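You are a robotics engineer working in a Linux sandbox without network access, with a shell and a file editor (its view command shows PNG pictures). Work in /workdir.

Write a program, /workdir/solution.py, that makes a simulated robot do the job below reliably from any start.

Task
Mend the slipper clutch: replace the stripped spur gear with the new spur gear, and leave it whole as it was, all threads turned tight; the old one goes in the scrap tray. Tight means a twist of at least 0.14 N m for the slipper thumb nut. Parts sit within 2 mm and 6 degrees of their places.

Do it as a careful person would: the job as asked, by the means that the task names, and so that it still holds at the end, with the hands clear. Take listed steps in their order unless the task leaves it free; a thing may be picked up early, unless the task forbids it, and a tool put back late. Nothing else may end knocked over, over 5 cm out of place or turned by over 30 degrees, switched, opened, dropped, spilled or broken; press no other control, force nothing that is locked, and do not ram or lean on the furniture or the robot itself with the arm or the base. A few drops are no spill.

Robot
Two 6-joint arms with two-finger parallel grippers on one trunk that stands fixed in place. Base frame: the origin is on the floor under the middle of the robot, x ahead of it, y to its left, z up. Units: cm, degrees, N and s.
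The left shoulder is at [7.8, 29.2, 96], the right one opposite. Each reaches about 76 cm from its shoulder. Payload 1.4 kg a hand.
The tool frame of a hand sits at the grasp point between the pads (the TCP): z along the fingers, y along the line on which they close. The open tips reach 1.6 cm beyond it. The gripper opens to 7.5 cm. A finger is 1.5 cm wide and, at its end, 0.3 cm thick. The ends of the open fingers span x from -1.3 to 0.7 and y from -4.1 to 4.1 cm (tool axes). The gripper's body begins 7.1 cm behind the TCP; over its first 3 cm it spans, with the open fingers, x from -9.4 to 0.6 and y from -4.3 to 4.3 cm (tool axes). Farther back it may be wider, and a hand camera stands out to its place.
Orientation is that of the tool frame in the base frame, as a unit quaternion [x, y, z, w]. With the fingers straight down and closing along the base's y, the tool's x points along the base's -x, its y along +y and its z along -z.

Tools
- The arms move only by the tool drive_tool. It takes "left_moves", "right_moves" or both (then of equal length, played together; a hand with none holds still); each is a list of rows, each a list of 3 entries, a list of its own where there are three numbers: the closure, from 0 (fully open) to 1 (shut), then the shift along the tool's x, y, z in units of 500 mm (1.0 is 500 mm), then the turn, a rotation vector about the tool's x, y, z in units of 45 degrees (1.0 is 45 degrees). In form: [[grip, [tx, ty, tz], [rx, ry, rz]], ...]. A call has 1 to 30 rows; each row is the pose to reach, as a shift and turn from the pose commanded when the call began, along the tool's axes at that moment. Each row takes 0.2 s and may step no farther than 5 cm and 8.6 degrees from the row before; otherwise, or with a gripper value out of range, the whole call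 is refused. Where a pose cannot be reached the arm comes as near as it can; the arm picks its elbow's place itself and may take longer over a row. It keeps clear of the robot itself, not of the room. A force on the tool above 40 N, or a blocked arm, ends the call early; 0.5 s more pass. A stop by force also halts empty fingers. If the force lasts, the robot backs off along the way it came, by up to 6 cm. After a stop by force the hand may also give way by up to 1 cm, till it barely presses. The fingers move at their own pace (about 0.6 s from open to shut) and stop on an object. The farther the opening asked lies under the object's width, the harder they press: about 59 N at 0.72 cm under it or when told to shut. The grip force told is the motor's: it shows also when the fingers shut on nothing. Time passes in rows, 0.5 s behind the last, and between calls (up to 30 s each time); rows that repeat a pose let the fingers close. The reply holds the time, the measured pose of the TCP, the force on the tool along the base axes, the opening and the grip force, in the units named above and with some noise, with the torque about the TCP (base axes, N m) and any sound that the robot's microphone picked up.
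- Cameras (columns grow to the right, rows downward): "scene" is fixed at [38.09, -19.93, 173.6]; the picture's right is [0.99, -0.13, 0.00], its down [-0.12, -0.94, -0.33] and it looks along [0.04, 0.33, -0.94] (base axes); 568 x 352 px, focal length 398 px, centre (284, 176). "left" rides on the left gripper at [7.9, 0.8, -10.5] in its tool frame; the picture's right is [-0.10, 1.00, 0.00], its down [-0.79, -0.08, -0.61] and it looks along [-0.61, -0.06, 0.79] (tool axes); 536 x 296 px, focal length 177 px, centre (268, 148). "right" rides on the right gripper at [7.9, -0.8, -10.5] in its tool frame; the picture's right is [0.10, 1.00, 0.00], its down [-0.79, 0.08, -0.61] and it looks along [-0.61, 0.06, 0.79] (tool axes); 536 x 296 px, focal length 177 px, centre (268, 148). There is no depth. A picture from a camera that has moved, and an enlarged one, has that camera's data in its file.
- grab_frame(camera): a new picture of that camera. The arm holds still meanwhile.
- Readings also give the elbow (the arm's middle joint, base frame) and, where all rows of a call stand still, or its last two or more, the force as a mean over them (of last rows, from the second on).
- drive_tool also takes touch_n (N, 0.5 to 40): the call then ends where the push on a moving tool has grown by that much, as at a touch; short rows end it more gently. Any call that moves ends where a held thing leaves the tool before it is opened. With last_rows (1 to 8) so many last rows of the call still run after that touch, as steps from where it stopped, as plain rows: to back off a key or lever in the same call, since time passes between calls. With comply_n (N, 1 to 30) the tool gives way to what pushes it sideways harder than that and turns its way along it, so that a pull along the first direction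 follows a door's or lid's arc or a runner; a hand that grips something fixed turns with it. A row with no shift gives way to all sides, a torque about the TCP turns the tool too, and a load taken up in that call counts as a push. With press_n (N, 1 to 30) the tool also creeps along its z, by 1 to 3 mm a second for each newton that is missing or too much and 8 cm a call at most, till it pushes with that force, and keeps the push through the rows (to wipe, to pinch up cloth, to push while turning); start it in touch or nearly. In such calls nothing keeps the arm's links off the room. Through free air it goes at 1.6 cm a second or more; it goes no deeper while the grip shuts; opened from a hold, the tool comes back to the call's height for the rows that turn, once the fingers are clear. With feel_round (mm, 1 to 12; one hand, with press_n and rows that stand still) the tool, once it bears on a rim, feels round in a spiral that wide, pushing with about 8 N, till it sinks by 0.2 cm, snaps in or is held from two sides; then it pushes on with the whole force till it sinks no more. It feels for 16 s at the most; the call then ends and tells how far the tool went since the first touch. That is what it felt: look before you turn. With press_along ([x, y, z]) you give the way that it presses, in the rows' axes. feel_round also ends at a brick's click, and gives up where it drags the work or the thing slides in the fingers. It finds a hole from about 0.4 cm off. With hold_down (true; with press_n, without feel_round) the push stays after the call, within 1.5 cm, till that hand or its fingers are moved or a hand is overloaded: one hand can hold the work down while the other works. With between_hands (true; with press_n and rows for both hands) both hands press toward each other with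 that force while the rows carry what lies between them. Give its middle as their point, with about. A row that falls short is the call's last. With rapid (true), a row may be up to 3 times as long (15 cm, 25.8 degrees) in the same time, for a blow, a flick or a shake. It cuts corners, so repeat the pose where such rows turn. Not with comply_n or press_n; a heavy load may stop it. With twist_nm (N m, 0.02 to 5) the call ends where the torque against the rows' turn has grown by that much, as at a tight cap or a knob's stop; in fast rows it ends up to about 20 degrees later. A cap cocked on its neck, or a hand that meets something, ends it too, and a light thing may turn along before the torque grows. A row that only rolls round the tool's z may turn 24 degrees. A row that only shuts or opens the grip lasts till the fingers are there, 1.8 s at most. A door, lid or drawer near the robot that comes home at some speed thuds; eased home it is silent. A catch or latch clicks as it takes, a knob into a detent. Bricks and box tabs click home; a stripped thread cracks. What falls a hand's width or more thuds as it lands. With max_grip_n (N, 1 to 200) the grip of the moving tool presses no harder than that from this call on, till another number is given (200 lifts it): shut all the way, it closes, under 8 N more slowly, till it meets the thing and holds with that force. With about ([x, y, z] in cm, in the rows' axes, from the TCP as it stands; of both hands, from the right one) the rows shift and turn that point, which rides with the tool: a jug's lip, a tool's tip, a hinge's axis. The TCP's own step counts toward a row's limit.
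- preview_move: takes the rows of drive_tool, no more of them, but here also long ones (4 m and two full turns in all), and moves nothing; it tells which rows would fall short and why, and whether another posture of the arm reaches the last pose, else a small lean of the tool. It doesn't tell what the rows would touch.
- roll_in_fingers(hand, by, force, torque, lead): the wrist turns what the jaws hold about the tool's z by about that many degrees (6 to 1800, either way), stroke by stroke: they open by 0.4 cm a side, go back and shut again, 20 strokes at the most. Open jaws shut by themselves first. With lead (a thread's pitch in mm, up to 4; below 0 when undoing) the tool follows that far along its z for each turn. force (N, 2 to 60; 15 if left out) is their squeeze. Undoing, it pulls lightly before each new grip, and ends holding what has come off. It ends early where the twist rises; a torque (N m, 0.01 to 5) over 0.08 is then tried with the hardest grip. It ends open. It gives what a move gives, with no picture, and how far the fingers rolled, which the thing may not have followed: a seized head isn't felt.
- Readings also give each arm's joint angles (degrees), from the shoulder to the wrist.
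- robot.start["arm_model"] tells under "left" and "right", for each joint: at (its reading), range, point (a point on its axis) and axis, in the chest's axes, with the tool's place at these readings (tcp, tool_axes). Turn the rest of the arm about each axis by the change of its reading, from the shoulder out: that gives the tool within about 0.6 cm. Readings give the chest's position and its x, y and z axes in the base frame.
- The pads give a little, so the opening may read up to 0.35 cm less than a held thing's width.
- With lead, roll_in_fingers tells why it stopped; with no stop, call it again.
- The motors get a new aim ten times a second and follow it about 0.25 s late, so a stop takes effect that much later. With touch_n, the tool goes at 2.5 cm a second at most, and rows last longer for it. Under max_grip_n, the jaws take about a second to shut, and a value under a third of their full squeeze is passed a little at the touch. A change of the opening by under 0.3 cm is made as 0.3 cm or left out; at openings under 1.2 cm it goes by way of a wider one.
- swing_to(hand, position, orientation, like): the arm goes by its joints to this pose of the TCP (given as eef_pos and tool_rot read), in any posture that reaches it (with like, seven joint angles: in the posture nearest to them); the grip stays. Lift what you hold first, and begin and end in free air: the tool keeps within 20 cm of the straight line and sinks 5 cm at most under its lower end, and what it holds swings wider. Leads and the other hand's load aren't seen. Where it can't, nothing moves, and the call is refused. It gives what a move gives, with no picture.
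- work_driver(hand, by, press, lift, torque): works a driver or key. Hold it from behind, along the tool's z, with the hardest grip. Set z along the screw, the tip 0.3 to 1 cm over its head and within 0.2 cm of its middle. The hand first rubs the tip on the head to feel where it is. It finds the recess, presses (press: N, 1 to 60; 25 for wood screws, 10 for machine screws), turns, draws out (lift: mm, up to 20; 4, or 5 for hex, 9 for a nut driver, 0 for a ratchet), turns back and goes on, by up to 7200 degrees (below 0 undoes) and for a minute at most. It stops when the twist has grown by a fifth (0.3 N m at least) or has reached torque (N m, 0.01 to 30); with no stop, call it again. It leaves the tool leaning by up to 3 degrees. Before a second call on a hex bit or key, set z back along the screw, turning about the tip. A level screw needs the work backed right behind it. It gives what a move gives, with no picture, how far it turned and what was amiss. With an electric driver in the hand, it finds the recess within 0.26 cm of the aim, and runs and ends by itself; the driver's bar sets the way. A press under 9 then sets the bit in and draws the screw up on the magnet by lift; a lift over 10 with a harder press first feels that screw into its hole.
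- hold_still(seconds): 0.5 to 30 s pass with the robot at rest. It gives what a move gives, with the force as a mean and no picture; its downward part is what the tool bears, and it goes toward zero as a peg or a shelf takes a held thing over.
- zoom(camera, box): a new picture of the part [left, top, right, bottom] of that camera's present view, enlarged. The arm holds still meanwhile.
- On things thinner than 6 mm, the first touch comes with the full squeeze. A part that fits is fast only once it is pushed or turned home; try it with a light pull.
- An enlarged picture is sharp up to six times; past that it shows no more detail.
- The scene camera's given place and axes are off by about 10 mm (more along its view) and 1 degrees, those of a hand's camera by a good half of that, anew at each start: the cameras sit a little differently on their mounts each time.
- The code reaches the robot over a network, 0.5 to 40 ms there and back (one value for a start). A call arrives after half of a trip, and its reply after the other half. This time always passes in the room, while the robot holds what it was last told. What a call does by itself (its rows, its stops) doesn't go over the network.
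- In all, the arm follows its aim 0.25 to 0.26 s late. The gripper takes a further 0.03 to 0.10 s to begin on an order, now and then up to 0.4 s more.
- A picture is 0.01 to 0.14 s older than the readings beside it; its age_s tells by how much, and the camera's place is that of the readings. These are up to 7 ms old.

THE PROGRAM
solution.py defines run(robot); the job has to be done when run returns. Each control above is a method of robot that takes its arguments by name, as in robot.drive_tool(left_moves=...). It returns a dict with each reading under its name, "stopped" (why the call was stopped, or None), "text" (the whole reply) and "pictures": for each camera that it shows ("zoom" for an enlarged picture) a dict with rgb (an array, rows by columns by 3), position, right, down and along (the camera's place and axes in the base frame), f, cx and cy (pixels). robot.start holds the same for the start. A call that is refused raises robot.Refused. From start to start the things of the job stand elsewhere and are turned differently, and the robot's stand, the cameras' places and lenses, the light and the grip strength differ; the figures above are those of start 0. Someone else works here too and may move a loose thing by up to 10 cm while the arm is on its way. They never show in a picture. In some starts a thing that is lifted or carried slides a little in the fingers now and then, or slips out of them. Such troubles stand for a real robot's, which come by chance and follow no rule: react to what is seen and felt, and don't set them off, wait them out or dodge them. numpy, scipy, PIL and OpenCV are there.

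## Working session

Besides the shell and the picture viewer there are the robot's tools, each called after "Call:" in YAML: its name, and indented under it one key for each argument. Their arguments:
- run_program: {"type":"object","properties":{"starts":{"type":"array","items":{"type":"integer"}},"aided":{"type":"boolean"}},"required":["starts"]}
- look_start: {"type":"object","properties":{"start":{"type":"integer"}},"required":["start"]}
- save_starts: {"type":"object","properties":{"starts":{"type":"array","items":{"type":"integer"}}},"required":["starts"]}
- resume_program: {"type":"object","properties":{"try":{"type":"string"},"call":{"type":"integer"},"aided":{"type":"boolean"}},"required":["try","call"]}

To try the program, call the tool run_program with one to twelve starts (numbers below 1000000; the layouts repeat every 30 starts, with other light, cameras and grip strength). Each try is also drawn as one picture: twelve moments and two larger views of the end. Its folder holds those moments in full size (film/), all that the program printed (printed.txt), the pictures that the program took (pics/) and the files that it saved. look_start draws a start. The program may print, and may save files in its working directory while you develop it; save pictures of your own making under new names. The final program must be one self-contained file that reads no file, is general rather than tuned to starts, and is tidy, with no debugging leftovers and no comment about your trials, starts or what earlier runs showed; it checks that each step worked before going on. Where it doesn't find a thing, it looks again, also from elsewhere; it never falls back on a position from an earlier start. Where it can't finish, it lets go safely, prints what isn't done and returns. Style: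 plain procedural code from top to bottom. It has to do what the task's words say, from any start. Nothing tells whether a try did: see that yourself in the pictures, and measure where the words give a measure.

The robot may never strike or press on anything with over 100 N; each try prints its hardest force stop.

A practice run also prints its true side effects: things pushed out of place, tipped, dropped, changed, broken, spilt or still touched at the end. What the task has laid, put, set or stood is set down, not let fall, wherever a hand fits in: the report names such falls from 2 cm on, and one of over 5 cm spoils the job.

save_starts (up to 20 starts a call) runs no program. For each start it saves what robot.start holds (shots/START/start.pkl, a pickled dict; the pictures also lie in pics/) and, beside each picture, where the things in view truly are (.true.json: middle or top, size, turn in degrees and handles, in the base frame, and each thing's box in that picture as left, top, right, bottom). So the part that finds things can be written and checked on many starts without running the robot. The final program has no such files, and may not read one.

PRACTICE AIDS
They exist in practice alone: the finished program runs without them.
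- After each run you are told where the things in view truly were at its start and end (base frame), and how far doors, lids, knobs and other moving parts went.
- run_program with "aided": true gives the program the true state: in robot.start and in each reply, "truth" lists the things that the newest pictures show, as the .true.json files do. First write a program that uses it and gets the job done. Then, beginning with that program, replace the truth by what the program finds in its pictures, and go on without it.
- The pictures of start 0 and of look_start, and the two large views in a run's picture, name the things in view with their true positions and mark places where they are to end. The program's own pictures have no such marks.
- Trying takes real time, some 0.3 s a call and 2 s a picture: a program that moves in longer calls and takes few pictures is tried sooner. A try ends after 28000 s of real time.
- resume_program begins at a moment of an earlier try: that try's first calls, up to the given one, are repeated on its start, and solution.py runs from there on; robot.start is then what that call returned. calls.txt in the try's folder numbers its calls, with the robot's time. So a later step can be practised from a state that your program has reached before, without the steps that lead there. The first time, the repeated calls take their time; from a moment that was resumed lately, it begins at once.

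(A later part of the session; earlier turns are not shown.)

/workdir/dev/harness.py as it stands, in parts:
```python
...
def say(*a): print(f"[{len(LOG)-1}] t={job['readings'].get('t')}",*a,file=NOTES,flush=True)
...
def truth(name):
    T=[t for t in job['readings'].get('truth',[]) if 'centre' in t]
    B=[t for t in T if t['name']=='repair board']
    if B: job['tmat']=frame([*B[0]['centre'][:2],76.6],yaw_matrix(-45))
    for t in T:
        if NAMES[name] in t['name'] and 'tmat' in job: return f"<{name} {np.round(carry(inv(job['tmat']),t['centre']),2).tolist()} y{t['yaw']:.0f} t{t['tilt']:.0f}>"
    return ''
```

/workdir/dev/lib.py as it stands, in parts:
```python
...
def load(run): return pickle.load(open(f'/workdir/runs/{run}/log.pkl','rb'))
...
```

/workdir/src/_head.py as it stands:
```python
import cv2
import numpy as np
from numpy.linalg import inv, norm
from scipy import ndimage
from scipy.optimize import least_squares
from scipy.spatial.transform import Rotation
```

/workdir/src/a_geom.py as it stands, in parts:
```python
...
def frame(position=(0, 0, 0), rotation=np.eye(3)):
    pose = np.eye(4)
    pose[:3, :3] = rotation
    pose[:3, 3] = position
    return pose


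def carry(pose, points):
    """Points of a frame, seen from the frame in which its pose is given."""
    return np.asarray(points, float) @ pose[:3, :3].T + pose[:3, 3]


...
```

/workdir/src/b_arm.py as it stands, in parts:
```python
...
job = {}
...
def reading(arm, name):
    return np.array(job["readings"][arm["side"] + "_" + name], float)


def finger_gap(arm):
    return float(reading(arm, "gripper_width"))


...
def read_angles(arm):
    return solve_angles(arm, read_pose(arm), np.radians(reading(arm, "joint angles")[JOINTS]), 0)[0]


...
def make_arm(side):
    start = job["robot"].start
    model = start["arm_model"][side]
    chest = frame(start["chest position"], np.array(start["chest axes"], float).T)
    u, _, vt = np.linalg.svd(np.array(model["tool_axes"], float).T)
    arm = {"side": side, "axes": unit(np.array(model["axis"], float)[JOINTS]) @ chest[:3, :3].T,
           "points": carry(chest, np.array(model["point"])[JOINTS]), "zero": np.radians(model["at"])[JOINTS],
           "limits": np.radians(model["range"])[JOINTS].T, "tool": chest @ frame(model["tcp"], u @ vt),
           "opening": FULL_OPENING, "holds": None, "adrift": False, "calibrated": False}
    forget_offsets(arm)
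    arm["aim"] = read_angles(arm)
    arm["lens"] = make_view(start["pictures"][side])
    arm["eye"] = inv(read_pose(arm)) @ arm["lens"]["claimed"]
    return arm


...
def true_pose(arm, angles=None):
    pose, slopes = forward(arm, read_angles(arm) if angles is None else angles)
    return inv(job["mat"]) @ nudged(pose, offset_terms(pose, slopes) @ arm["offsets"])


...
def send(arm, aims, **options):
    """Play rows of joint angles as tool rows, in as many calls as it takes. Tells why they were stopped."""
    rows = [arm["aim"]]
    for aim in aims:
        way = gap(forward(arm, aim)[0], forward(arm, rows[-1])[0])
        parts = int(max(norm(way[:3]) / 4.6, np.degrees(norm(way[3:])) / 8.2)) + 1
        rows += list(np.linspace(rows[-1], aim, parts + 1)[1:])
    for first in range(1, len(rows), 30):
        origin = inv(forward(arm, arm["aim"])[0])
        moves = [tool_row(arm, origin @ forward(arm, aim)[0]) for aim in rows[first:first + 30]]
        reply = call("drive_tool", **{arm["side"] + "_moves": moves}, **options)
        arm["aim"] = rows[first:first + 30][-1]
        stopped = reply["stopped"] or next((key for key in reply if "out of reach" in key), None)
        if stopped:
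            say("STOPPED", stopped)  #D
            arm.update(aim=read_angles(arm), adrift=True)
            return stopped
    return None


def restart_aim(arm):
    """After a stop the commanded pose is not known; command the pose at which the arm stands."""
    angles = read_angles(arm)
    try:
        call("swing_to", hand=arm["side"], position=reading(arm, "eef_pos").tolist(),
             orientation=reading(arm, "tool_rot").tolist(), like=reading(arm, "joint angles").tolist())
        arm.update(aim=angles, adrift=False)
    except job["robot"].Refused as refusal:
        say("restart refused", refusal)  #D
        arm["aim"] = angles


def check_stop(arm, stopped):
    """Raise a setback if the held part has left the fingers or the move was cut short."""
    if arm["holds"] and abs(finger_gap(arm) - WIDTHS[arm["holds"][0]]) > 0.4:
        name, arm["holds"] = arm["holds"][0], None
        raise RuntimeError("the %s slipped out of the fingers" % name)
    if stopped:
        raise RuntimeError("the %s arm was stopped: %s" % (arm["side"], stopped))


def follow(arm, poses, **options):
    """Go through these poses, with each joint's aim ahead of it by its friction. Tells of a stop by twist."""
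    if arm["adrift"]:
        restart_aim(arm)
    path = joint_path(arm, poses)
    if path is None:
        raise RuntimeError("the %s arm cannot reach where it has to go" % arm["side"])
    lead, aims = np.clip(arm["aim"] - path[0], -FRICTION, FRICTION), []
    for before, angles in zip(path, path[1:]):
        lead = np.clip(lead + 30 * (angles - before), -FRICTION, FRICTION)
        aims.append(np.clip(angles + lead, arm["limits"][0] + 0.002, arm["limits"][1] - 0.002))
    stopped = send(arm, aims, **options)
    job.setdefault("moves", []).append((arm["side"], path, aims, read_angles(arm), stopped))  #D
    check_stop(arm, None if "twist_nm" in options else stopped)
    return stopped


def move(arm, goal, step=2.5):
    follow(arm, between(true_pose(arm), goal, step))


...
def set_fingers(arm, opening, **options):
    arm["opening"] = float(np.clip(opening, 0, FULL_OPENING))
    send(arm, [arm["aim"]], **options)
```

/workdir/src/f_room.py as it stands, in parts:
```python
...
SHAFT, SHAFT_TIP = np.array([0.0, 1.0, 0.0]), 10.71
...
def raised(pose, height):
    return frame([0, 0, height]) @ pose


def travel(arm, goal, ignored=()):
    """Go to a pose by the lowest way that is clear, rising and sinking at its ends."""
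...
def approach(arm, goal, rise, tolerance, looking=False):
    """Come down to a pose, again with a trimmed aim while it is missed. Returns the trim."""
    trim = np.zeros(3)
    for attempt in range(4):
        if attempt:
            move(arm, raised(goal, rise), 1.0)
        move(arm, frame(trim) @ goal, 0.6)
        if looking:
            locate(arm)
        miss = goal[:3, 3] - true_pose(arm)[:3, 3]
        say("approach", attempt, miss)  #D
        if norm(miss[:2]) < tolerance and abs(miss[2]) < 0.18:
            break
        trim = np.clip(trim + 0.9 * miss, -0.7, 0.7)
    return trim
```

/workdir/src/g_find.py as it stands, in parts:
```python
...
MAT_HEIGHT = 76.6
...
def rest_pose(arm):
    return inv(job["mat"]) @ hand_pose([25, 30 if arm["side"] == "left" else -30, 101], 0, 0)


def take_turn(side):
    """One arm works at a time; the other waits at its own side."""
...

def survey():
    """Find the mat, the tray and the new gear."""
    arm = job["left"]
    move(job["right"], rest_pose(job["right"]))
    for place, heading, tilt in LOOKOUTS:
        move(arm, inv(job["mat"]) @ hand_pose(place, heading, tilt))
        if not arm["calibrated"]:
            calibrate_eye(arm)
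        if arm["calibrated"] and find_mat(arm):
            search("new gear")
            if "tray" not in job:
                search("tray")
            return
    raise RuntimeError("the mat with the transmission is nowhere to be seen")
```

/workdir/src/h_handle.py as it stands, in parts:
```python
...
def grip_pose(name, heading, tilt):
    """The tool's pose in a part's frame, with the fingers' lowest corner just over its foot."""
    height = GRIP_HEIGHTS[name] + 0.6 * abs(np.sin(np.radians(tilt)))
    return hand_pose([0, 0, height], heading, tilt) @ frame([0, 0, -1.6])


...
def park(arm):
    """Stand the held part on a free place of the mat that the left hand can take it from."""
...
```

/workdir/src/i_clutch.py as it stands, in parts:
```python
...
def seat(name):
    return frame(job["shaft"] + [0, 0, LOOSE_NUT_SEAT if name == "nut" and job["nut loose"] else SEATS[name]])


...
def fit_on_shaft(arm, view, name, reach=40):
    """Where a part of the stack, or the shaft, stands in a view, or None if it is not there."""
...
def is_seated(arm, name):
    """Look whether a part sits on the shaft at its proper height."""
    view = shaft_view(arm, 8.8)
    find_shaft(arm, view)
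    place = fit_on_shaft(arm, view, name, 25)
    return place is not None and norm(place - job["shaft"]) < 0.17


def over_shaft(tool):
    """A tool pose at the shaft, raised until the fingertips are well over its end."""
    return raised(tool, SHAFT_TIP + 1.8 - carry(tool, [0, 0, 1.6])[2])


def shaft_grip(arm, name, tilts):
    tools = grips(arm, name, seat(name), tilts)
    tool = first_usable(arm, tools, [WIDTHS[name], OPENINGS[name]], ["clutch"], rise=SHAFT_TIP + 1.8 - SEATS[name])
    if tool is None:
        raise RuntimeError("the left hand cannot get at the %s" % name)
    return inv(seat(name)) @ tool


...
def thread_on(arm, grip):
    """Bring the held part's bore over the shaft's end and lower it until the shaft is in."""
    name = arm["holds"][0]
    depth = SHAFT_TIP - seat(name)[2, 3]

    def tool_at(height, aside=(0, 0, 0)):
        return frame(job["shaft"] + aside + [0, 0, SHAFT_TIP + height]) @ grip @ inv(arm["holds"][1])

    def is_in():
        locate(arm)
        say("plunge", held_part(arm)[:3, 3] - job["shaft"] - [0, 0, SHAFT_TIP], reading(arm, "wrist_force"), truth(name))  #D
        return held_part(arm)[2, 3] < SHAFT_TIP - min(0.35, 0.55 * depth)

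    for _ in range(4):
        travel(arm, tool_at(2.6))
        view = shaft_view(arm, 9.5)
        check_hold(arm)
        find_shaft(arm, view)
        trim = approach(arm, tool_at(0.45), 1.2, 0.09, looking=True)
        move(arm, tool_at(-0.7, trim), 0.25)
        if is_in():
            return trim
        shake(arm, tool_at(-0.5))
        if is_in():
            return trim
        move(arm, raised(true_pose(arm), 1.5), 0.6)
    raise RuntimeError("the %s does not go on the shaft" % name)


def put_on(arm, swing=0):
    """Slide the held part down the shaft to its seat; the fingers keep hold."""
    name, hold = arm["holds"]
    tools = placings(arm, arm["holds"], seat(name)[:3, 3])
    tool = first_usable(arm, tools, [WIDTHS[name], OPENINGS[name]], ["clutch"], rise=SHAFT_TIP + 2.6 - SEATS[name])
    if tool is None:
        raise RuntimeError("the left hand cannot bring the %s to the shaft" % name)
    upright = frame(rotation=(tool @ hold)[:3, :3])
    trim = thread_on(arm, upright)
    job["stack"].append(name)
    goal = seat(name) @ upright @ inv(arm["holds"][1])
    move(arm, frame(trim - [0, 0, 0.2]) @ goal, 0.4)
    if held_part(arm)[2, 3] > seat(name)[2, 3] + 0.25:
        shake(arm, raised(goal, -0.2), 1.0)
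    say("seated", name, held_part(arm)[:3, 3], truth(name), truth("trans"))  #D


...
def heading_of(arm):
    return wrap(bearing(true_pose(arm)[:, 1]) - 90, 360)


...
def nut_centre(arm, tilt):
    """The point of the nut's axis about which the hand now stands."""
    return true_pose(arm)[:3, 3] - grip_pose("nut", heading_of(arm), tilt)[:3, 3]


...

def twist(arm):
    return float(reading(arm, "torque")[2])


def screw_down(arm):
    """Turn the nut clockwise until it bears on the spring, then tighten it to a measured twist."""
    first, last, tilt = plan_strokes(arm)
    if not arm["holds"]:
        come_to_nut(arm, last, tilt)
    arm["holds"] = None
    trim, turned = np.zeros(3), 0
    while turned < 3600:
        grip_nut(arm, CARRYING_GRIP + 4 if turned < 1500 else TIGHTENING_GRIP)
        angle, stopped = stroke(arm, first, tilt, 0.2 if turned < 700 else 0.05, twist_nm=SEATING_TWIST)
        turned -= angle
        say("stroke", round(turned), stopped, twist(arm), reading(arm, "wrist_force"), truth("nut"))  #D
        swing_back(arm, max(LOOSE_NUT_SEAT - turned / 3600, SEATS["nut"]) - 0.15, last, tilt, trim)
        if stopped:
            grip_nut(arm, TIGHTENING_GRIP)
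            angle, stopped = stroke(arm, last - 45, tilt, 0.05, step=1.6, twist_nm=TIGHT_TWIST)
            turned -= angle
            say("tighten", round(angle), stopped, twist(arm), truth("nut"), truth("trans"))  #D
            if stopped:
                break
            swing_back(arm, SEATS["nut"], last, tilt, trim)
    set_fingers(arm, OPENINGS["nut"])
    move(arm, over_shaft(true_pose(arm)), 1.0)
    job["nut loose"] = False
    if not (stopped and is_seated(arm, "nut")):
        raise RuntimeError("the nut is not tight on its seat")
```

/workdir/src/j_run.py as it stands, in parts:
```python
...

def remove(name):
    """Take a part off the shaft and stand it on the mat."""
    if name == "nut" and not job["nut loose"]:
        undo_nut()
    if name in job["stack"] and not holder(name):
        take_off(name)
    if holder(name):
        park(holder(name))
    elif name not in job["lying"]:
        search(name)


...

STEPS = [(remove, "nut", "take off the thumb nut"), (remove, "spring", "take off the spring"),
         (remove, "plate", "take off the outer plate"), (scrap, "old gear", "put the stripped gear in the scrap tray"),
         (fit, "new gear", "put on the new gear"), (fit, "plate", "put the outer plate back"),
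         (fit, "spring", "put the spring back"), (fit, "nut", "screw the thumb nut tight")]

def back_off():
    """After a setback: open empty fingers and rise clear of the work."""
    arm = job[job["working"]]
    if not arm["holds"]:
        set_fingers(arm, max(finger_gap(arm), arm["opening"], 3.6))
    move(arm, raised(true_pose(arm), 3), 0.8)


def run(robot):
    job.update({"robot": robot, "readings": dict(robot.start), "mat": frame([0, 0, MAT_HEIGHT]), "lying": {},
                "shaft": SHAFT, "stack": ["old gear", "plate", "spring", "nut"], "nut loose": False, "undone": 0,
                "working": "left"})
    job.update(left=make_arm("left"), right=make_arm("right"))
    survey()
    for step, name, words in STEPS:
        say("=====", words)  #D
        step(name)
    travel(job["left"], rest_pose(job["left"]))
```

```bash
cd /workdir && python3 - <<'E'
s=open('src/b_arm.py').read()
a=s.index('def restart_aim');b=s.index('def check_stop')
s=s[:a]+s[b:]
s=s.replace('''    if arm["adrift"]:
        restart_aim(arm)
''','').replace(' "adrift": False,','').replace('arm.update(aim=read_angles(arm), adrift=True)','arm["aim"] = read_angles(arm)')
s=s.replace('''        name, arm["holds"] = arm["holds"][0], None
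        raise RuntimeError("the %s slipped out of the fingers" % name)''','''        job["dropped"], arm["holds"] = arm["holds"][0], None
        raise RuntimeError("the %s slipped out of the fingers" % job["dropped"])''')
s=s.replace('say("STOPPED", stopped)','say("STOPPED", stopped) if "torque" not in stopped else None')
open('src/b_arm.py','w').write(s)

s=open('src/f_room.py').read()
s=s.replace('''    for attempt in range(4):
        if attempt:''','''    for attempt in range(3):
        if attempt:''').replace('abs(miss[2]) < 0.18','abs(miss[2]) < 0.2').replace('trim + 0.9 * miss','trim + 0.7 * miss')
open('src/f_room.py','w').write(s)

s=open('src/i_clutch.py').read()
s=s.replace('1.2, 0.09, looking','1.2, 0.12, looking').replace('def put_on(arm, swing=0)','def put_on(arm)')
s=s.replace('say("stroke", round(turned), stopped,','say("stroke", round(turned), bool(stopped),').replace('say("tighten", round(angle), stopped, twist(arm),','say("tighten", round(angle), bool(stopped), proof(arm, tilt) if stopped else 0,')
s=s.replace('''def twist(arm):
    return float(reading(arm, "torque")[2])


''','').replace('bool(stopped), twist(arm), reading','bool(stopped), reading')
s=s.replace('''    place = fit_on_shaft(arm, view, name, 25)
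    return place is not None and norm(place - job["shaft"]) < 0.17''','''    place = fit_on_shaft(arm, view, name, 25)
    return place is not None and norm(place - job["shaft"]) < 0.2''')
open('src/i_clutch.py','w').write(s)

s=open('src/j_run.py').read()
s=s.replace('''def remove(name):''','''def look_for_dropped():
    """A part that slipped out of the fingers may have landed on the shaft or anywhere around it."""
    name, arm = job["dropped"], take_turn("left")
    if name not in job["stack"]:
        job["stack"].append(name)
    travel(arm, over_shaft(seat(name) @ shaft_grip(arm, name, (15, 22, 30))))
    if not is_seated(arm, name):
        job["stack"].remove(name)
    job["dropped"] = None


def remove(name):''')
a=s.index('def back_off')
s=s[:a]+'''def back_off():
    """After a setback: open empty fingers and rise clear of the work."""
    arm = job[job["working"]]
    if not arm["holds"] and arm["opening"] == 0:
        set_fingers(arm, max(finger_gap(arm) + 1.5, 3.6))
    tool = true_pose(arm)
    at_shaft = norm((carry(tool, [0, 0, 1.6]) - job["shaft"])[:2]) < 3
    move(arm, raised(tool, max(SHAFT_TIP + 3 - tool[2, 3], 0) if at_shaft else 3 * (tool[2, 3] < 8)), 0.8)
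    if arm["holds"] and arm["holds"][0] in job["stack"]:
        job["stack"].remove(arm["holds"][0])


def persist(step, name):
    """Do a step, going at it again after each setback. Tells whether it got done."""
    for attempt in range(5):
        try:
            if attempt:
                back_off()
            if job["dropped"]:
                look_for_dropped()
            step(name)
            return True
        except (RuntimeError, job["robot"].Refused) as setback:
            print("Setback:", setback)
            say("SETBACK", setback, truth(name or "tray"))  #D
    return False


def clear_hands(_):
    """Stand down whatever is still held, and take the working arm away."""
    arm = job[job["working"]]
    if arm["holds"]:
        park(arm)
    travel(arm, rest_pose(arm))


def run(robot):
    job.update({"robot": robot, "readings": dict(robot.start), "mat": frame([0, 0, MAT_HEIGHT]), "lying": {},
                "shaft": SHAFT, "stack": ["old gear", "plate", "spring", "nut"], "nut loose": False, "undone": 0,
                "working": "left", "dropped": None})
    job.update(left=make_arm("left"), right=make_arm("right"))
    for number, (step, name, words) in enumerate(STEPS):
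        say("=====", words)  #D
        if not persist(step, name):
            print("Not done:", "; ".join(words for _, _, words in STEPS[number:]))
            back_off()
            break
    persist(clear_hands, None)
'''
s=s.replace('STEPS = [(remove, "nut"','STEPS = [(survey, None, "find the transmission and the new gear"),\n         (remove, "nut"')
open('src/j_run.py','w').write(s)
s=open('src/g_find.py').read()
s=s.replace('def survey():','def survey(_):')
open('src/g_find.py','w').write(s)
E
cat >> dev/harness.py <<'E'
def proof(arm,tilt):
    out=[];h0=heading_of(arm);c=nut_centre(arm,tilt);t0=reading(arm,'torque')[2]
    for d in (1.0,2.0):
        follow(arm,[frame(c)@grip_pose('nut',h0-d,tilt)]*3);out.append((d,round(float(h0-heading_of(arm)),1),float(reading(arm,'torque')[2])))
    return float(t0),out
E
cat > dev/brief.sh <<'E'
#!/bin/bash
# brief.sh run...: the unusual lines of the notes
for r in "$@"; do echo "--- $r"; grep -E 'SETBACK|STOPPED|Traceback|Error|locate .* None|tighten|preview|mat \[|  File' $r/notes.txt | cut -c1-${W:-200} | awk '/locate/{n++;next}{print}END{print "blind locates:",n+0}'; 
awk '/ hold /{for(i=1;i<=NF;i++){if($i=="slid")s=$(i+1); if($i=="tipped"){t=$(i+1);sh=$(i+2)}} if(s>0.09||t>5||sh<0.5)print}' $r/notes.txt | cut -c1-200; echo "plunges: $(grep -c plunge $r/notes.txt)"; done
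E
chmod +x dev/brief.sh; python3 build.py dev
```

```text
1711 lines
```

Call:
run_program:
  starts: [8,10,18,22,25,4]
  aided: true

```text
start 8: the program ran to its end; ended at 360 s after 198 calls; force stops 0; side effects: none; picture: runs/020_start8/film.png
truly, at the start (base frame, cm): new spur gear middle [46.0, -0.7, 76.9], turned -140.0 degrees; outer slipper plate middle [52.1, 13.2, 84.5], turned -45.0 degrees; slipper thumb nut middle [52.1, 13.2, 86.9], turned -45.0 degrees; stripped spur gear middle [52.1, 13.2, 83.5], turned -45.0 degrees; scrap tray top [64.1, 4.0, 77.0], turned -45.0 degrees; transmission middle [50.4, 14.9, 81.9], turned -45.0 degrees; repair board middle [51.4, 12.5, 76.2], turned -45.0 degrees
truly, at the end (base frame, cm): inner slipper plate middle [52.1, 13.2, 82.7], turned -45.0 degrees; new spur gear middle [45.9, -0.8, 76.9], turned -140.0 degrees; outer slipper plate middle [49.2, 26.9, 77.2], turned -35.0 degrees; slipper spring middle [41.0, 29.1, 77.2], turned -25.0 degrees; slipper thumb nut middle [39.8, 11.3, 77.1], turned 11.0 degrees; stripped spur gear middle [34.6, 14.6, 77.0], turned -56.0 degrees; scrap tray top [64.1, 4.0, 77.0], turned -45.0 degrees; transmission middle [50.4, 14.9, 81.9], turned -45.0 degrees; repair board middle [51.4, 12.5, 76.2], turned -45.0 degrees
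Setback: no clear way for the left arm
Setback: no clear way for the left arm
Setback: no clear way for the left arm
Setback: no clear way for the left arm
Setback: no clear way for the left arm
Not done: put the stripped gear in the scrap tray; put on the new gear; put the outer plate back; put the spring back; screw the thumb nut tight

start 10: the program ran to its end; ended at 323 s after 179 calls; force stops 0; side effects: slipper worn is still touched; picture: runs/020_start10/film.png
truly, at the start (base frame, cm): new spur gear middle [42.3, -13.2, 76.4], turned -80.0 degrees; outer slipper plate middle [45.0, 6.2, 84.5], turned -45.0 degrees; slipper thumb nut middle [45.0, 6.2, 86.9], turned -45.0 degrees; stripped spur gear middle [45.0, 6.2, 83.5], turned -45.0 degrees; scrap tray top [57.1, -3.0, 77.0], turned -45.0 degrees; transmission middle [43.3, 7.9, 81.9], turned -45.0 degrees; repair board middle [44.3, 5.4, 76.2], turned -45.0 degrees; scrap tray middle [57.1, -3.0, 77.8], turned -45.0 degrees; slipper leaflet middle [69.3, 28.2, 88.3], turned -40.0 degrees
truly, at the end (base frame, cm): inner slipper plate middle [45.0, 6.1, 82.7], turned -45.0 degrees; new spur gear middle [42.3, -13.2, 76.4], turned -80.0 degrees; outer slipper plate middle [45.6, 16.8, 77.2], turned -56.0 degrees; slipper spring middle [42.2, 19.9, 77.2], turned -33.0 degrees; slipper thumb nut middle [32.8, 4.2, 77.1], turned 0.0 degrees; stripped spur gear middle [57.6, -3.8, 83.1], turned -26.0 degrees; scrap tray top [57.1, -3.0, 77.0], turned -45.0 degrees; scrap tray middle [57.1, -3.0, 77.8], turned -45.0 degrees; repair board middle [44.3, 5.4, 76.2], turned -45.0 degrees; transmission middle [43.3, 7.8, 81.9], turned -45.0 degrees; slipper leaflet middle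 [69.3, 28.2, 88.3], turned -40.0 degrees
Setback: no clear way for the left arm
Setback: the left arm cannot reach where it has to go
Setback: the left arm cannot reach where it has to go
Setback: the left arm cannot reach where it has to go
Setback: the left arm cannot reach where it has to go
Not done: put the stripped gear in the scrap tray; put on the new gear; put the outer plate back; put the spring back; screw the thumb nut tight
EXC , in move
    follow(arm, between(true_pose(arm), goal, step))
    ~~~~~~^^^^^^^^^^^^^^^^^^^^^^^^^^^^^^^^^^^^^^^^^^
  File "solution.py", line 234, in follow
    raise RuntimeError("the %s arm cannot reach where it has to go" % arm["side"])
RuntimeError: the left arm cannot reach where it has to go

start 18: the program ran to its end; ended at 362 s after 214 calls; force stops 1, the hardest at 40 N; side effects: none; picture: runs/020_start18/film.png
truly, at the start (base frame, cm): new spur gear middle [50.1, 6.2, 77.0], turned -173.0 degrees; outer slipper plate middle [45.0, -0.9, 84.5], turned -45.0 degrees; slipper thumb nut middle [45.0, -0.9, 86.9], turned -45.0 degrees; stripped spur gear middle [45.0, -0.9, 83.5], turned -45.0 degrees; scrap tray top [49.1, -18.0, 77.0], turned 125.0 degrees; transmission middle [43.3, 0.8, 81.9], turned -45.0 degrees; scrap tray middle [49.1, -18.0, 77.8], turned 125.0 degrees; repair board middle [44.3, -1.6, 76.2], turned -45.0 degrees
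truly, at the end (base frame, cm): inner slipper plate middle [45.1, -0.9, 82.7], turned -45.0 degrees; new spur gear middle [50.1, 6.2, 77.0], turned -173.0 degrees; outer slipper plate middle [34.9, -2.8, 77.2], turned -54.0 degrees; slipper spring middle [42.2, 13.0, 77.2], turned -31.0 degrees; slipper thumb nut middle [30.7, -0.6, 77.1], turned 26.0 degrees; stripped spur gear middle [28.3, 10.2, 77.0], turned -55.0 degrees; scrap tray top [49.1, -18.0, 77.0], turned 125.0 degrees; scrap tray middle [49.1, -18.0, 77.8], turned 125.0 degrees; transmission middle [43.3, 0.8, 81.9], turned -45.0 degrees; repair board middle [44.3, -1.6, 76.2], turned -45.0 degrees
Setback: the fingers missed the spring
Setback: no clear way for the left arm
Setback: no clear way for the left arm
Setback: no clear way for the left arm
Setback: no clear way for the left arm
Setback: no clear way for the left arm
Not done: put the stripped gear in the scrap tray; put on the new gear; put the outer plate back; put the spring back; screw the thumb nut tight
Setback: the left arm was stopped: left hand out of reach, approached as far as the arm can

start 22: the program ran to its end; ended at 497 s after 359 calls; force stops 0; side effects: none; picture: runs/020_start22/film.png
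truly, at the start (base frame, cm): new spur gear middle [34.0, 13.6, 77.0], turned -123.0 degrees; outer slipper plate middle [45.0, 20.3, 84.5], turned -45.0 degrees; slipper thumb nut middle [45.0, 20.3, 86.9], turned -45.0 degrees; stripped spur gear middle [45.0, 20.3, 83.5], turned -45.0 degrees; scrap tray top [47.9, 2.1, 77.0], turned 47.0 degrees; transmission middle [43.3, 22.0, 81.9], turned -45.0 degrees; repair board middle [44.3, 19.6, 76.2], turned -45.0 degrees; slipper leaflet middle [60.8, 42.3, 88.3], turned -36.0 degrees; scrap tray middle [47.9, 2.1, 77.8], turned 47.0 degrees
truly, at the end (base frame, cm): new spur gear middle [45.1, 20.3, 83.5], turned -105.0 degrees; outer slipper plate middle [45.1, 20.3, 84.5], turned -10.0 degrees; slipper spring middle [45.0, 20.3, 85.7], turned -47.0 degrees; slipper thumb nut middle [48.1, 25.1, 77.1], turned 19.0 degrees; stripped spur gear middle [48.1, 1.6, 77.4], turned -65.0 degrees; scrap tray top [47.9, 2.1, 77.0], turned 47.0 degrees; transmission middle [43.3, 22.0, 81.9], turned -45.0 degrees; repair board middle [44.3, 19.6, 76.2], turned -45.0 degrees; slipper leaflet middle [60.8, 42.3, 88.3], turned -36.0 degrees; scrap tray middle [47.9, 2.1, 77.8], turned 47.0 degrees
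Setback: the nut is not where it was
Setback: the nut is not where it was
Setback: no hand can get at the nut
Setback: no hand can get at the nut
Setback: no hand can get at the nut
Setback: no hand can get at the nut
Not done: screw the thumb nut tight

start 25: the program ran to its end; ended at 1116 s after 556 calls; force stops 0; side effects: none; picture: runs/020_start25/film.png
truly, at the start (base frame, cm): new spur gear middle [45.1, 3.9, 77.0], turned 14.0 degrees; outer slipper plate middle [52.1, 13.2, 84.5], turned -45.0 degrees; slipper thumb nut middle [52.1, 13.2, 86.9], turned -45.0 degrees; stripped spur gear middle [52.1, 13.2, 83.5], turned -45.0 degrees; scrap tray top [59.6, -1.9, 77.0], turned 135.0 degrees; transmission middle [50.4, 14.9, 81.9], turned -45.0 degrees; repair board middle [51.4, 12.5, 76.2], turned -45.0 degrees; scrap tray middle [59.6, -1.9, 77.8], turned 135.0 degrees
truly, at the end (base frame, cm): new spur gear middle [52.1, 13.2, 83.5], turned 26.0 degrees; outer slipper plate middle [52.1, 13.2, 84.5], turned -59.0 degrees; slipper spring middle [52.0, 13.2, 85.7], turned -72.0 degrees; slipper thumb nut middle [52.0, 13.3, 86.9], turned -71.0 degrees; stripped spur gear middle [59.9, -2.1, 77.4], turned -65.0 degrees; scrap tray top [59.6, -1.9, 77.0], turned 134.0 degrees; transmission middle [50.3, 15.0, 81.9], turned -45.0 degrees; repair board middle [51.4, 12.5, 76.2], turned -45.0 degrees

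start 4: the program ran to its end; ended at 253 s after 115 calls; force stops 0; side effects: slipper nut is still touched; picture: runs/020_start4/film.png
truly, at the start (base frame, cm): new spur gear middle [56.6, 21.8, 77.0], turned 108.0 degrees; outer slipper plate middle [48.6, 16.8, 84.5], turned -45.0 degrees; slipper thumb nut middle [48.6, 16.8, 86.9], turned -45.0 degrees; stripped spur gear middle [48.6, 16.8, 83.5], turned -45.0 degrees; scrap tray top [60.6, 7.6, 77.0], turned -45.0 degrees; transmission middle [46.9, 18.5, 81.9], turned -45.0 degrees; repair board middle [47.9, 16.1, 76.2], turned -45.0 degrees; scrap tray middle [60.6, 7.6, 77.8], turned -45.0 degrees; slipper leaflet middle [68.9, 37.4, 88.3], turned -42.0 degrees
truly, at the end (base frame, cm): new spur gear middle [56.6, 21.8, 77.0], turned 108.0 degrees; outer slipper plate middle [48.6, 16.7, 84.5], turned -44.0 degrees; slipper spring middle [48.7, 16.7, 85.7], turned -45.0 degrees; slipper thumb nut middle [48.4, 17.0, 89.5], turned 21.0 degrees; stripped spur gear middle [48.6, 16.7, 83.5], turned -44.0 degrees; scrap tray top [60.6, 7.6, 77.0], turned -45.0 degrees; transmission middle [46.9, 18.4, 81.9], turned -45.0 degrees; repair board middle [47.9, 16.0, 76.2], turned -45.0 degrees; scrap tray middle [60.6, 7.6, 77.8], turned -45.0 degrees; slipper leaflet middle [68.9, 37.4, 88.3], turned -42.0 degrees
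Setback: no free place for the nut
Setback: no free place for the nut
Setback: no free place for the nut
Setback: no free place for the nut
Setback: no free place for the nut
Not done: take off the thumb nut; take off the spring; take off the outer plate; put the stripped gear in the scrap tray; put on the new gear; put the outer plate back; put the spring back; screw the thumb nut tight
Setback: no free place for the nut
Setback: no free place for the nut
Setback: no free place for the nut
Setback: no free place for the nut
Setback: no free place for the nut
```

```bash
cd /workdir; dev/brief.sh runs/020_*
```

```text
--- runs/020_start10
[8] t=7.1 mat [46.673  6.475 76.6  ] -44.09154885887705 0.6341145833333334
[179] t=322.3 SETBACK no clear way for the left arm <old gear [15.91, 2.9, 6.5] y-26 t4>
[179] t=322.3 SETBACK the left arm cannot reach where it has to go <old gear [15.91, 2.9, 6.5] y-26 t4>
[179] t=322.3 SETBACK the left arm cannot reach where it has to go <old gear [15.91, 2.9, 6.5] y-26 t4>
[179] t=322.3 SETBACK the left arm cannot reach where it has to go <old gear [15.91, 2.9, 6.5] y-26 t4>
[179] t=322.3 SETBACK the left arm cannot reach where it has to go <old gear [15.91, 2.9, 6.5] y-26 t4>
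Traceback (most recent call last):
  File "solution.py", line 1694, in run
  File "solution.py", line 1671, in run
  File "solution.py", line 1633, in back_off
  File "solution.py", line 246, in move
  File "solution.py", line 234, in follow
    raise RuntimeError("the %s arm cannot reach where it has to go" % arm["side"])
RuntimeError: the left arm cannot reach where it has to go
blind locates: 0
plunges: 0
--- runs/020_start18
[8] t=6.6 mat [45.841 -2.346 76.6  ] -46.99871067137164 0.6067708333333334
[132] t=274.8 SETBACK the fingers missed the spring <spring [0.0, 0.99, 9.1] y-43 t0>
[188] t=333.5 SETBACK no clear way for the left arm <old gear [-0.07, 1.06, 12.2] y-45 t0>
[190] t=335.8 SETBACK no clear way for the left arm <old gear [-0.35, 1.06, 12.3] y-45 t1>
[192] t=338.2 SETBACK no clear way for the left arm <old gear [-0.35, 1.06, 12.3] y-45 t1>
[194] t=340.3 SETBACK no clear way for the left arm <old gear [-0.35, 1.06, 12.4] y-45 t1>
[196] t=342.4 SETBACK no clear way for the left arm <old gear [-0.35, 1.06, 12.4] y-45 t1>
[202] t=350.7 STOPPED left hand out of reach, approached as far as the arm can
[202] t=350.7 SETBACK the left arm was stopped: left hand out of reach, approached as far as the arm can <tray [14.99, -8.2, 1.2] y125 t0>
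[204] t=352.6 preview left hand would fall short: row 2 (row 2: the arm would meet the robot's body; short by 2.1 cm and 0.0 degrees; no clear posture reaches the last pose from here; it does with the
[210] t=357.0 STOPPED stopped in row 1 (left hand): the force on the tool passed its limit at 40 N (the readings are from after the stop); the commanded pose is now the measured one
blind locates: 2
plunges: 0
--- runs/020_start22
[8] t=7.1 mat [46.347 20.486 76.6  ] -43.38042205098273 0.37109375000000006
[11] t=10.0 mat [47.227 22.742 76.6  ] 137.18304338204985 0.23046875000000003
[14] t=13.6 mat [44.963 19.274 76.6  ] -43.49604224825619 0.49609375000000006
[123] t=259.5 SETBACK the nut is not where it was <nut [3.54, 9.05, 0.5] y20 t0>
[331] t=471.1 SETBACK the nut is not where it was <nut [-1.2, 6.58, 0.5] y19 t0>
[354] t=489.1 SETBACK no hand can get at the nut <nut [-1.2, 6.58, 0.5] y19 t0>
[355] t=490.8 SETBACK no hand can get at the nut <nut [-1.2, 6.58, 0.5] y19 t0>
[356] t=492.2 SETBACK no hand can get at the nut <nut [-1.2, 6.58, 0.5] y19 t0>
[357] t=493.5 SETBACK no hand can get at the nut <nut [-1.2, 6.58, 0.5] y19 t0>
blind locates: 0
plunges: 6
--- runs/020_start25
[8] t=7.3 mat [53.833 11.929 76.6  ] -45.365022584357554 0.5026041666666665
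[405] t=731.3 tighten -44 False 0 <nut [0.07, 1.06, 10.3] y-36 t0> <trans [-2.33, 1.06, 5.3] y-46 t0>
[413] t=753.2 tighten -43 False 0 <nut [-0.0, 0.99, 10.3] y-41 t0> <trans [-2.4, 0.99, 5.3] y-45 t0>
[421] t=775.0 tighten -43 False 0 <nut [-0.0, 0.99, 10.3] y-44 t0> <trans [-2.4, 0.99, 5.3] y-46 t0>
[429] t=796.9 tighten -43 False 0 <nut [-0.0, 0.99, 10.3] y-47 t0> <trans [-2.4, 0.99, 5.3] y-45 t0>
[437] t=817.0 tighten -43 False 0 <nut [-0.0, 0.99, 10.3] y-50 t0> <trans [-2.47, 1.06, 5.3] y-45 t0>
[445] t=836.6 tighten -43 False 0 <nut [-0.0, 0.99, 10.3] y-53 t0> <trans [-2.47, 1.06, 5.3] y-46 t0>
[453] t=857.7 tighten -42 False 0 <nut [-0.0, 0.99, 10.3] y-57 t0> <trans [-2.4, 0.99, 5.3] y-46 t0>
[461] t=878.7 tighten -42 False 0 <nut [-0.0, 0.99, 10.3] y-59 t0> <trans [-2.4, 0.99, 5.3] y-46 t0>
[469] t=898.9 tighten -42 False 0 <nut [-0.0, 0.99, 10.3] y-61 t0> <trans [-2.4, 0.99, 5.3] y-46 t0>
[477] t=919.6 tighten -43 False 0 <nut [-0.0, 0.99, 10.3] y-62 t0> <trans [-2.4, 0.99, 5.4] y-46 t0>
[485] t=940.3 tighten -43 False 0 <nut [-0.0, 0.99, 10.3] y-64 t0> <trans [-2.4, 0.99, 5.3] y-46 t0>
[493] t=962.2 tighten -43 False 0 <nut [-0.0, 0.99, 10.3] y-65 t0> <trans [-2.47, 1.06, 5.4] y-46 t0>
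[501] t=983.3 tighten -44 False 0 <nut [-0.0, 0.99, 10.3] y-66 t0> <trans [-2.47, 1.06, 5.4] y-45 t0>
[509] t=1002.4 tighten -44 False 0 <nut [-0.0, 0.99, 10.3] y-67 t0> <trans [-2.47, 1.06, 5.3] y-45 t0>
[517] t=1023.4 tighten -44 False 0 <nut [-0.0, 0.99, 10.3] y-68 t0> <trans [-2.47, 1.06, 5.3] y-46 t0>
[525] t=1046.2 tighten -44 False 0 <nut [-0.0, 0.99, 10.3] y-69 t0> <trans [-2.47, 1.06, 5.3] y-45 t0>
[533] t=1068.4 tighten -44 False 0 <nut [-0.14, 0.99, 10.3] y-70 t0> <trans [-2.55, 0.99, 5.3] y-45 t0>
[541] t=1088.9 tighten -44 False 0 <nut [-0.14, 0.99, 10.3] y-70 t0> <trans [-2.55, 0.99, 5.3] y-45 t0>
[551] t=1109.2 tighten -20 True (0.04, [(1.0, 0.4, 0.2), (2.0, 0.8, 0.28)]) <nut [-0.14, 0.99, 10.3] y-71 t0> <trans [-2.55, 0.99, 5.3] y-45 t0>
blind locates: 0
[218] t=361.5 hold new gear [0.033 0.    1.889] slid 0.034 tipped 0.6 0.29 [-0.034  0.801 12.81 ] <new gear [-0.0, 0.85, 13.2] y38 t17>
plunges: 9
--- runs/020_start4
[8] t=7.4 mat [46.929 21.061 76.6  ] -42.15915133101147 0.4296875
[106] t=241.1 SETBACK no free place for the nut <nut [-0.21, 0.92, 12.3] y21 t0>
[107] t=242.4 SETBACK no free place for the nut <nut [-0.35, 0.92, 12.8] y21 t1>
[108] t=243.8 SETBACK no free place for the nut <nut [-0.35, 0.92, 12.8] y21 t1>
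[109] t=245.1 SETBACK no free place for the nut <nut [-0.35, 0.92, 12.8] y21 t1>
[110] t=246.5 SETBACK no free place for the nut <nut [-0.35, 0.92, 12.8] y21 t1>
[111] t=247.8 SETBACK no free place for the nut <tray [14.92, 3.04, 1.2] y-45 t0>
[112] t=249.1 SETBACK no free place for the nut <tray [14.92, 3.04, 1.2] y-45 t0>
[113] t=250.5 SETBACK no free place for the nut <tray [14.92, 3.04, 1.2] y-45 t0>
[114] t=251.8 SETBACK no free place for the nut <tray [14.92, 3.04, 1.2] y-45 t0>
[115] t=253.2 SETBACK no free place for the nut <tray [14.92, 3.04, 1.2] y-45 t0>
blind locates: 0
plunges: 0
--- runs/020_start8
[8] t=7.3 mat [52.869 12.362 76.6  ] -46.35632859392406 0.5091145833333333
[179] t=329.4 SETBACK no clear way for the left arm <old gear [15.27, 2.69, 6.6] y-37 t9>
[181] t=333.3 SETBACK no clear way for the left arm <old gear [14.78, 2.62, 8.5] y-37 t8>
[183] t=336.2 SETBACK no clear way for the left arm <old gear [14.78, 2.62, 8.6] y-37 t8>
[185] t=338.9 SETBACK no clear way for the left arm <old gear [14.71, 2.69, 8.6] y-37 t7>
[187] t=341.3 SETBACK no clear way for the left arm <old gear [14.85, 2.69, 9.6] y-37 t8>
blind locates: 0
plunges: 0
```

```bash
cd /workdir && cat > /tmp/v.py <<'E'
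exec(open('/workdir/dev/lib.py').read())
L=load('020_start25')
for i in list(range(395,412))+list(range(546,554)):
    n,k,r=L[i]
    if n!='drive_tool': continue
    print(i,len(k['left_moves']),{a:b for a,b in k.items() if a!='left_moves'},(r['stopped'] or '')[:18],r['left_torque'],r['left_wrist_force'],r['left_gripper_width'],r['left_gripper_force'],r['left_eef_pos'][2])
L=load('020_start18')
for i in list(range(126,136))+list(range(198,215)):
    n,k,r=L[i]
    if n!='drive_tool': continue
    print(i,len(k['left_moves']),(r['stopped'] or '')[:18],r['left_wrist_force'],r['left_gripper_width'],r['left_eef_pos'],r['left_joint angles'])
print(L[202][2]['text'][-500:])
E
python3 /tmp/v.py; sed -n '/^\[12[0-9]\]/,/^\[14[0-9]\]/p' runs/020_start18/notes.txt | cut -c1-170;  grep -E '^\[(39[0-9]|40[0-9])\]' runs/020_start25/notes.txt | cut -c1-150
```

```text
395 21 {}  [-0.06, 0.0, -0.02] [-3.6, 2.3, 0.4] 3.62 0.1 88.3
396 1 {'max_grip_n': 40}  [-0.11, -0.08, -0.03] [-4.4, 2.0, -0.2] 1.92 34.6 88.22
397 21 {'twist_nm': 0.2}  [0.05, 0.11, 0.03] [-2.2, 0.1, 0.8] 1.92 35.0 88.13
398 1 {}  [0.06, -0.04, 0.04] [1.9, -0.1, 0.7] 3.62 0.0 87.96
399 21 {}  [-0.02, 0.06, -0.01] [-4.7, 1.9, 0.2] 3.62 0.1 88.16
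400 1 {'max_grip_n': 40}  [-0.04, 0.03, 0.0] [-1.9, 1.3, 1.9] 1.92 34.4 88.2
401 21 {'twist_nm': 0.2} stopped in row 17  [-0.01, 0.08, -0.05] [4.5, -2.5, 2.3] 1.92 34.8 88.19
402 1 {}  [-0.04, -0.03, 0.02] [0.0, 0.5, -0.4] 3.62 0.0 88.18
403 17 {}  [-0.04, 0.0, -0.03] [-2.9, 1.8, -0.4] 3.62 0.1 88.0
404 1 {'max_grip_n': 40}  [-0.13, -0.05, -0.01] [-3.5, 1.8, -0.5] 1.94 34.5 87.99
405 30 {'twist_nm': 0.26}  [0.09, 0.07, 0.17] [-0.8, -0.1, -1.0] 1.96 36.8 87.99
406 1 {}  [0.06, -0.02, 0.05] [3.9, -2.3, -0.7] 3.56 0.1 87.85
407 7 {}  [-0.03, -0.07, -0.04] [-11.5, 6.3, -1.7] 3.56 0.0 88.25
408 1 {'max_grip_n': 40}  [-0.14, -0.21, -0.03] [-7.4, 4.6, 0.0] 1.98 35.7 88.21
409 21 {'twist_nm': 0.2} stopped in row 5 ( [-0.08, -0.18, -0.06] [-3.5, 1.2, -0.2] 1.92 31.4 88.26
410 1 {}  [-0.01, -0.01, 0.01] [0.1, 0.4, 0.8] 3.6 0.1 88.27
411 4 {}  [0.02, 0.01, -0.03] [-1.7, 1.5, 1.1] 3.6 0.1 88.27
546 1 {}  [-0.01, 0.0, -0.03] [-0.5, -0.2, -0.4] 3.6 0.0 88.36
547 4 {}  [0.02, -0.01, -0.06] [-1.9, 0.6, 0.8] 3.6 0.1 88.2
548 1 {'max_grip_n': 40}  [-0.05, -0.16, -0.01] [-7.3, 3.2, 0.4] 1.98 35.7 88.18
549 30 {'twist_nm': 0.26} stopped in row 17  [0.07, -0.03, 0.04] [-4.0, 2.3, -0.2] 1.94 32.3 88.2
550 3 {}  [-0.06, -0.11, 0.2] [-6.5, 3.0, 0.0] 1.92 32.6 88.14
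551 3 {}  [-0.02, 0.0, 0.28] [2.9, -1.4, -0.1] 1.92 32.4 88.24
552 1 {}  [-0.03, -0.05, 0.06] [-1.5, 1.8, -1.1] 3.62 0.0 88.22
553 5 {}  [-0.02, -0.07, 0.01] [-6.2, 3.1, -2.0] 3.62 0.0 90.54
127 8  [3.6, -3.2, 0.0] 2.97 [44.85, -0.43, 87.33] [38.7, 52.2, 0.0, 52.7, 61.8, 92.3, 1.7]
128 4  [-4.1, 2.6, -1.1] 2.97 [44.96, -0.12, 87.96] [38.5, 52.5, 0.0, 50.6, 64.0, 92.6, 1.6]
129 5  [-1.1, 0.5, 1.8] 2.97 [44.97, -0.17, 86.78] [38.4, 52.7, 0.0, 52.9, 61.6, 92.3, 1.5]
130 4  [-1.0, 0.5, -1.4] 2.97 [44.99, -0.28, 88.5] [38.5, 52.3, 0.0, 49.8, 64.5, 92.5, 1.6]
131 5  [-5.5, 4.5, 0.5] 2.97 [45.07, -0.32, 86.73] [38.5, 53.6, 0.0, 51.3, 62.4, 92.3, 1.5]
132 1  [5.5, -5.2, 3.9] 1.68 [44.97, -0.44, 86.24] [38.6, 53.8, 0.0, 52.2, 61.5, 92.0, 1.3]
133 1  [-0.3, 0.7, 1.1] 3.6 [44.95, -0.44, 86.21] [38.6, 53.8, 0.0, 52.2, 61.4, 92.1, 1.3]
134 8  [-8.7, 6.6, -2.1] 3.6 [45.01, -0.25, 89.98] [38.4, 54.9, 0.0, 41.6, 71.4, 92.0, 1.3]
199 21  [-0.5, 0.0, 1.8] 5.16 [28.32, 10.74, 80.13] [43.3, 7.9, 0.0, 143.5, 2.1, 96.0, 6.1]
202 8  [0.3, 0.6, 2.3] 5.16 [28.09, 10.91, 79.86] [43.4, 8.1, 0.0, 143.9, 1.9, 96.0, 6.1]
203 6  [0.3, 0.7, -5.1] 5.16 [28.04, 10.98, 82.73] [43.3, 2.6, 0.0, 141.0, 10.6, 95.9, 6.1]
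206 4  [-0.2, -0.8, 2.1] 5.16 [28.28, 10.96, 79.63] [40.8, 8.4, 0.0, 144.4, 0.5, 89.3, -4.4]
209 7  [-4.2, 3.8, 16.1] 5.16 [28.03, 11.16, 77.94] [41.1, 12.0, 0.0, 145.6, -3.7, 89.8, -4.5]
210 1 stopped in row 1 ( [-1.2, -0.4, 2.2] 6.57 [27.82, 10.93, 77.99] [41.3, 11.9, 0.0, 145.7, -3.6, 89.1, -4.1]
211 5  [-0.4, 0.1, -2.2] 6.6 [27.96, 10.94, 81.01] [41.1, 5.2, 0.0, 143.6, 4.5, 89.1, -4.4]
214 15  [-3.2, -0.8, -2.2] 6.6 [22.19, 30.1, 100.88] [1.4, -11.9, 0.0, 109.1, 85.3, 92.2, 1.7]
's body; short by 0.3 cm and 1.0 degrees)
right_eef_pos: [24.76, -30.14, 101.1]
right_tool_rot: [0.002, 1.0, 0.003, 0.003]
right_wrist_force: [-0.3, 0.0, -0.4]
right_torque: [-0.03, 0.02, 0.0]
right_gripper_width: 7.5
right_gripper_force: 0.0
right_joint angles: [-0.6, -8.8, 0.0, 105.6, 82.9, 89.7, -0.5]
right_elbow: [3.91, -29.99, 122.09]
left joints allow a turn about the tool's z of: [90.0, 0.0]
chest position: [-0.01, 0.0, 96.0]
chest axes: [[1.0, 0.0, 0.0], [0.0, 1.0, 0.0], [0.0, 0.0, 1.0]]
[120] t=259.3 locate left [-0.046 -0.108 -0.096  0.125  0.015 -0.001]
[121] t=259.3 loose nut [-10.39   -8.958  -0.   ] 0.0 0.85 <nut [-10.32, -8.91, 0.5] y26 t0>
[121] t=259.3 ===== take off the spring
[125] t=264.3 locate left [ 0.019 -0.101  0.083 -0.158 -0.151 -0.222]
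[126] t=264.3 on shaft plate [0.072 1.004 7.3  ] 0.72 <plate [0.07, 1.06, 7.9] y-44 t0>
[126] t=264.3 on shaft spring [0.127 1.004 8.45 ] 0.61 <spring [0.0, 0.99, 9.1] y-44 t0>
[127] t=266.8 approach 0 [ 0.044  0.181 -0.333]
[129] t=269.6 approach 1 [ 0.144 -0.097  0.222]
[131] t=272.6 approach 2 [-0.033 -0.062  0.276]
[132] t=274.8 closed spring 1.68 <spring [0.0, 0.99, 9.1] y-43 t0>
[132] t=274.8 SETBACK the fingers missed the spring <spring [0.0, 0.99, 9.1] y-43 t0>
[138] t=280.0 locate left [-0.039  0.18  -0.101 -0.075  0.052  0.143]
[139] t=280.0 on shaft plate [0.068 1.031 7.3  ] 0.7 <plate [0.07, 1.06, 7.9] y-44 t0>
[139] t=280.0 on shaft spring [0.049 0.987 8.45 ] 0.62 <spring [0.0, 0.99, 9.1] y-43 t0>
[140] t=282.5 approach 0 [ 0.043  0.22  -0.215]
[391] t=674.2 back [-0.025  0.005 -0.039] <nut [-0.0, 0.99, 10.4] y18 t0> <trans [-2.4, 0.99, 5.3] y-45 t0>
[393] t=683.9 stroke 1940 False [-6.8  1.6 -0.5] <nut [-0.0, 0.99, 10.4] y-126 t0>
[395] t=690.4 back [-0.029 -0.039 -0.049] <nut [-0.0, 0.99, 10.4] y-126 t0> <trans [-2.4, 0.99, 5.3] y-45 t0>
[397] t=699.6 stroke 2084 False [-2.2  0.1  0.8] <nut [-0.0, 0.99, 10.4] y90 t0>
[399] t=705.3 back [0.003 0.046 0.051] <nut [-0.0, 0.99, 10.4] y90 t0> <trans [-2.4, 0.99, 5.3] y-45 t0>
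[401] t=714.1 stroke 2196 True [ 4.5 -2.5  2.3] <nut [-0.0, 0.99, 10.3] y-22 t0>
[403] t=719.4 back [-0.017 -0.018  0.181] <nut [-0.0, 0.99, 10.3] y-22 t0> <trans [-2.4, 0.99, 5.3] y-45 t0>
[405] t=731.3 tighten -44 False 0 <nut [0.07, 1.06, 10.3] y-36 t0> <trans [-2.33, 1.06, 5.3] y-46 t0>
[407] t=734.1 back [0.032 0.033 0.07 ] <nut [0.07, 1.06, 10.3] y-36 t0> <trans [-2.33, 1.06, 5.3] y-46 t0>
[409] t=737.5 stroke 2257 True [-3.5  1.2 -0.2] <nut [-0.0, 0.99, 10.3] y-35 t0>
```

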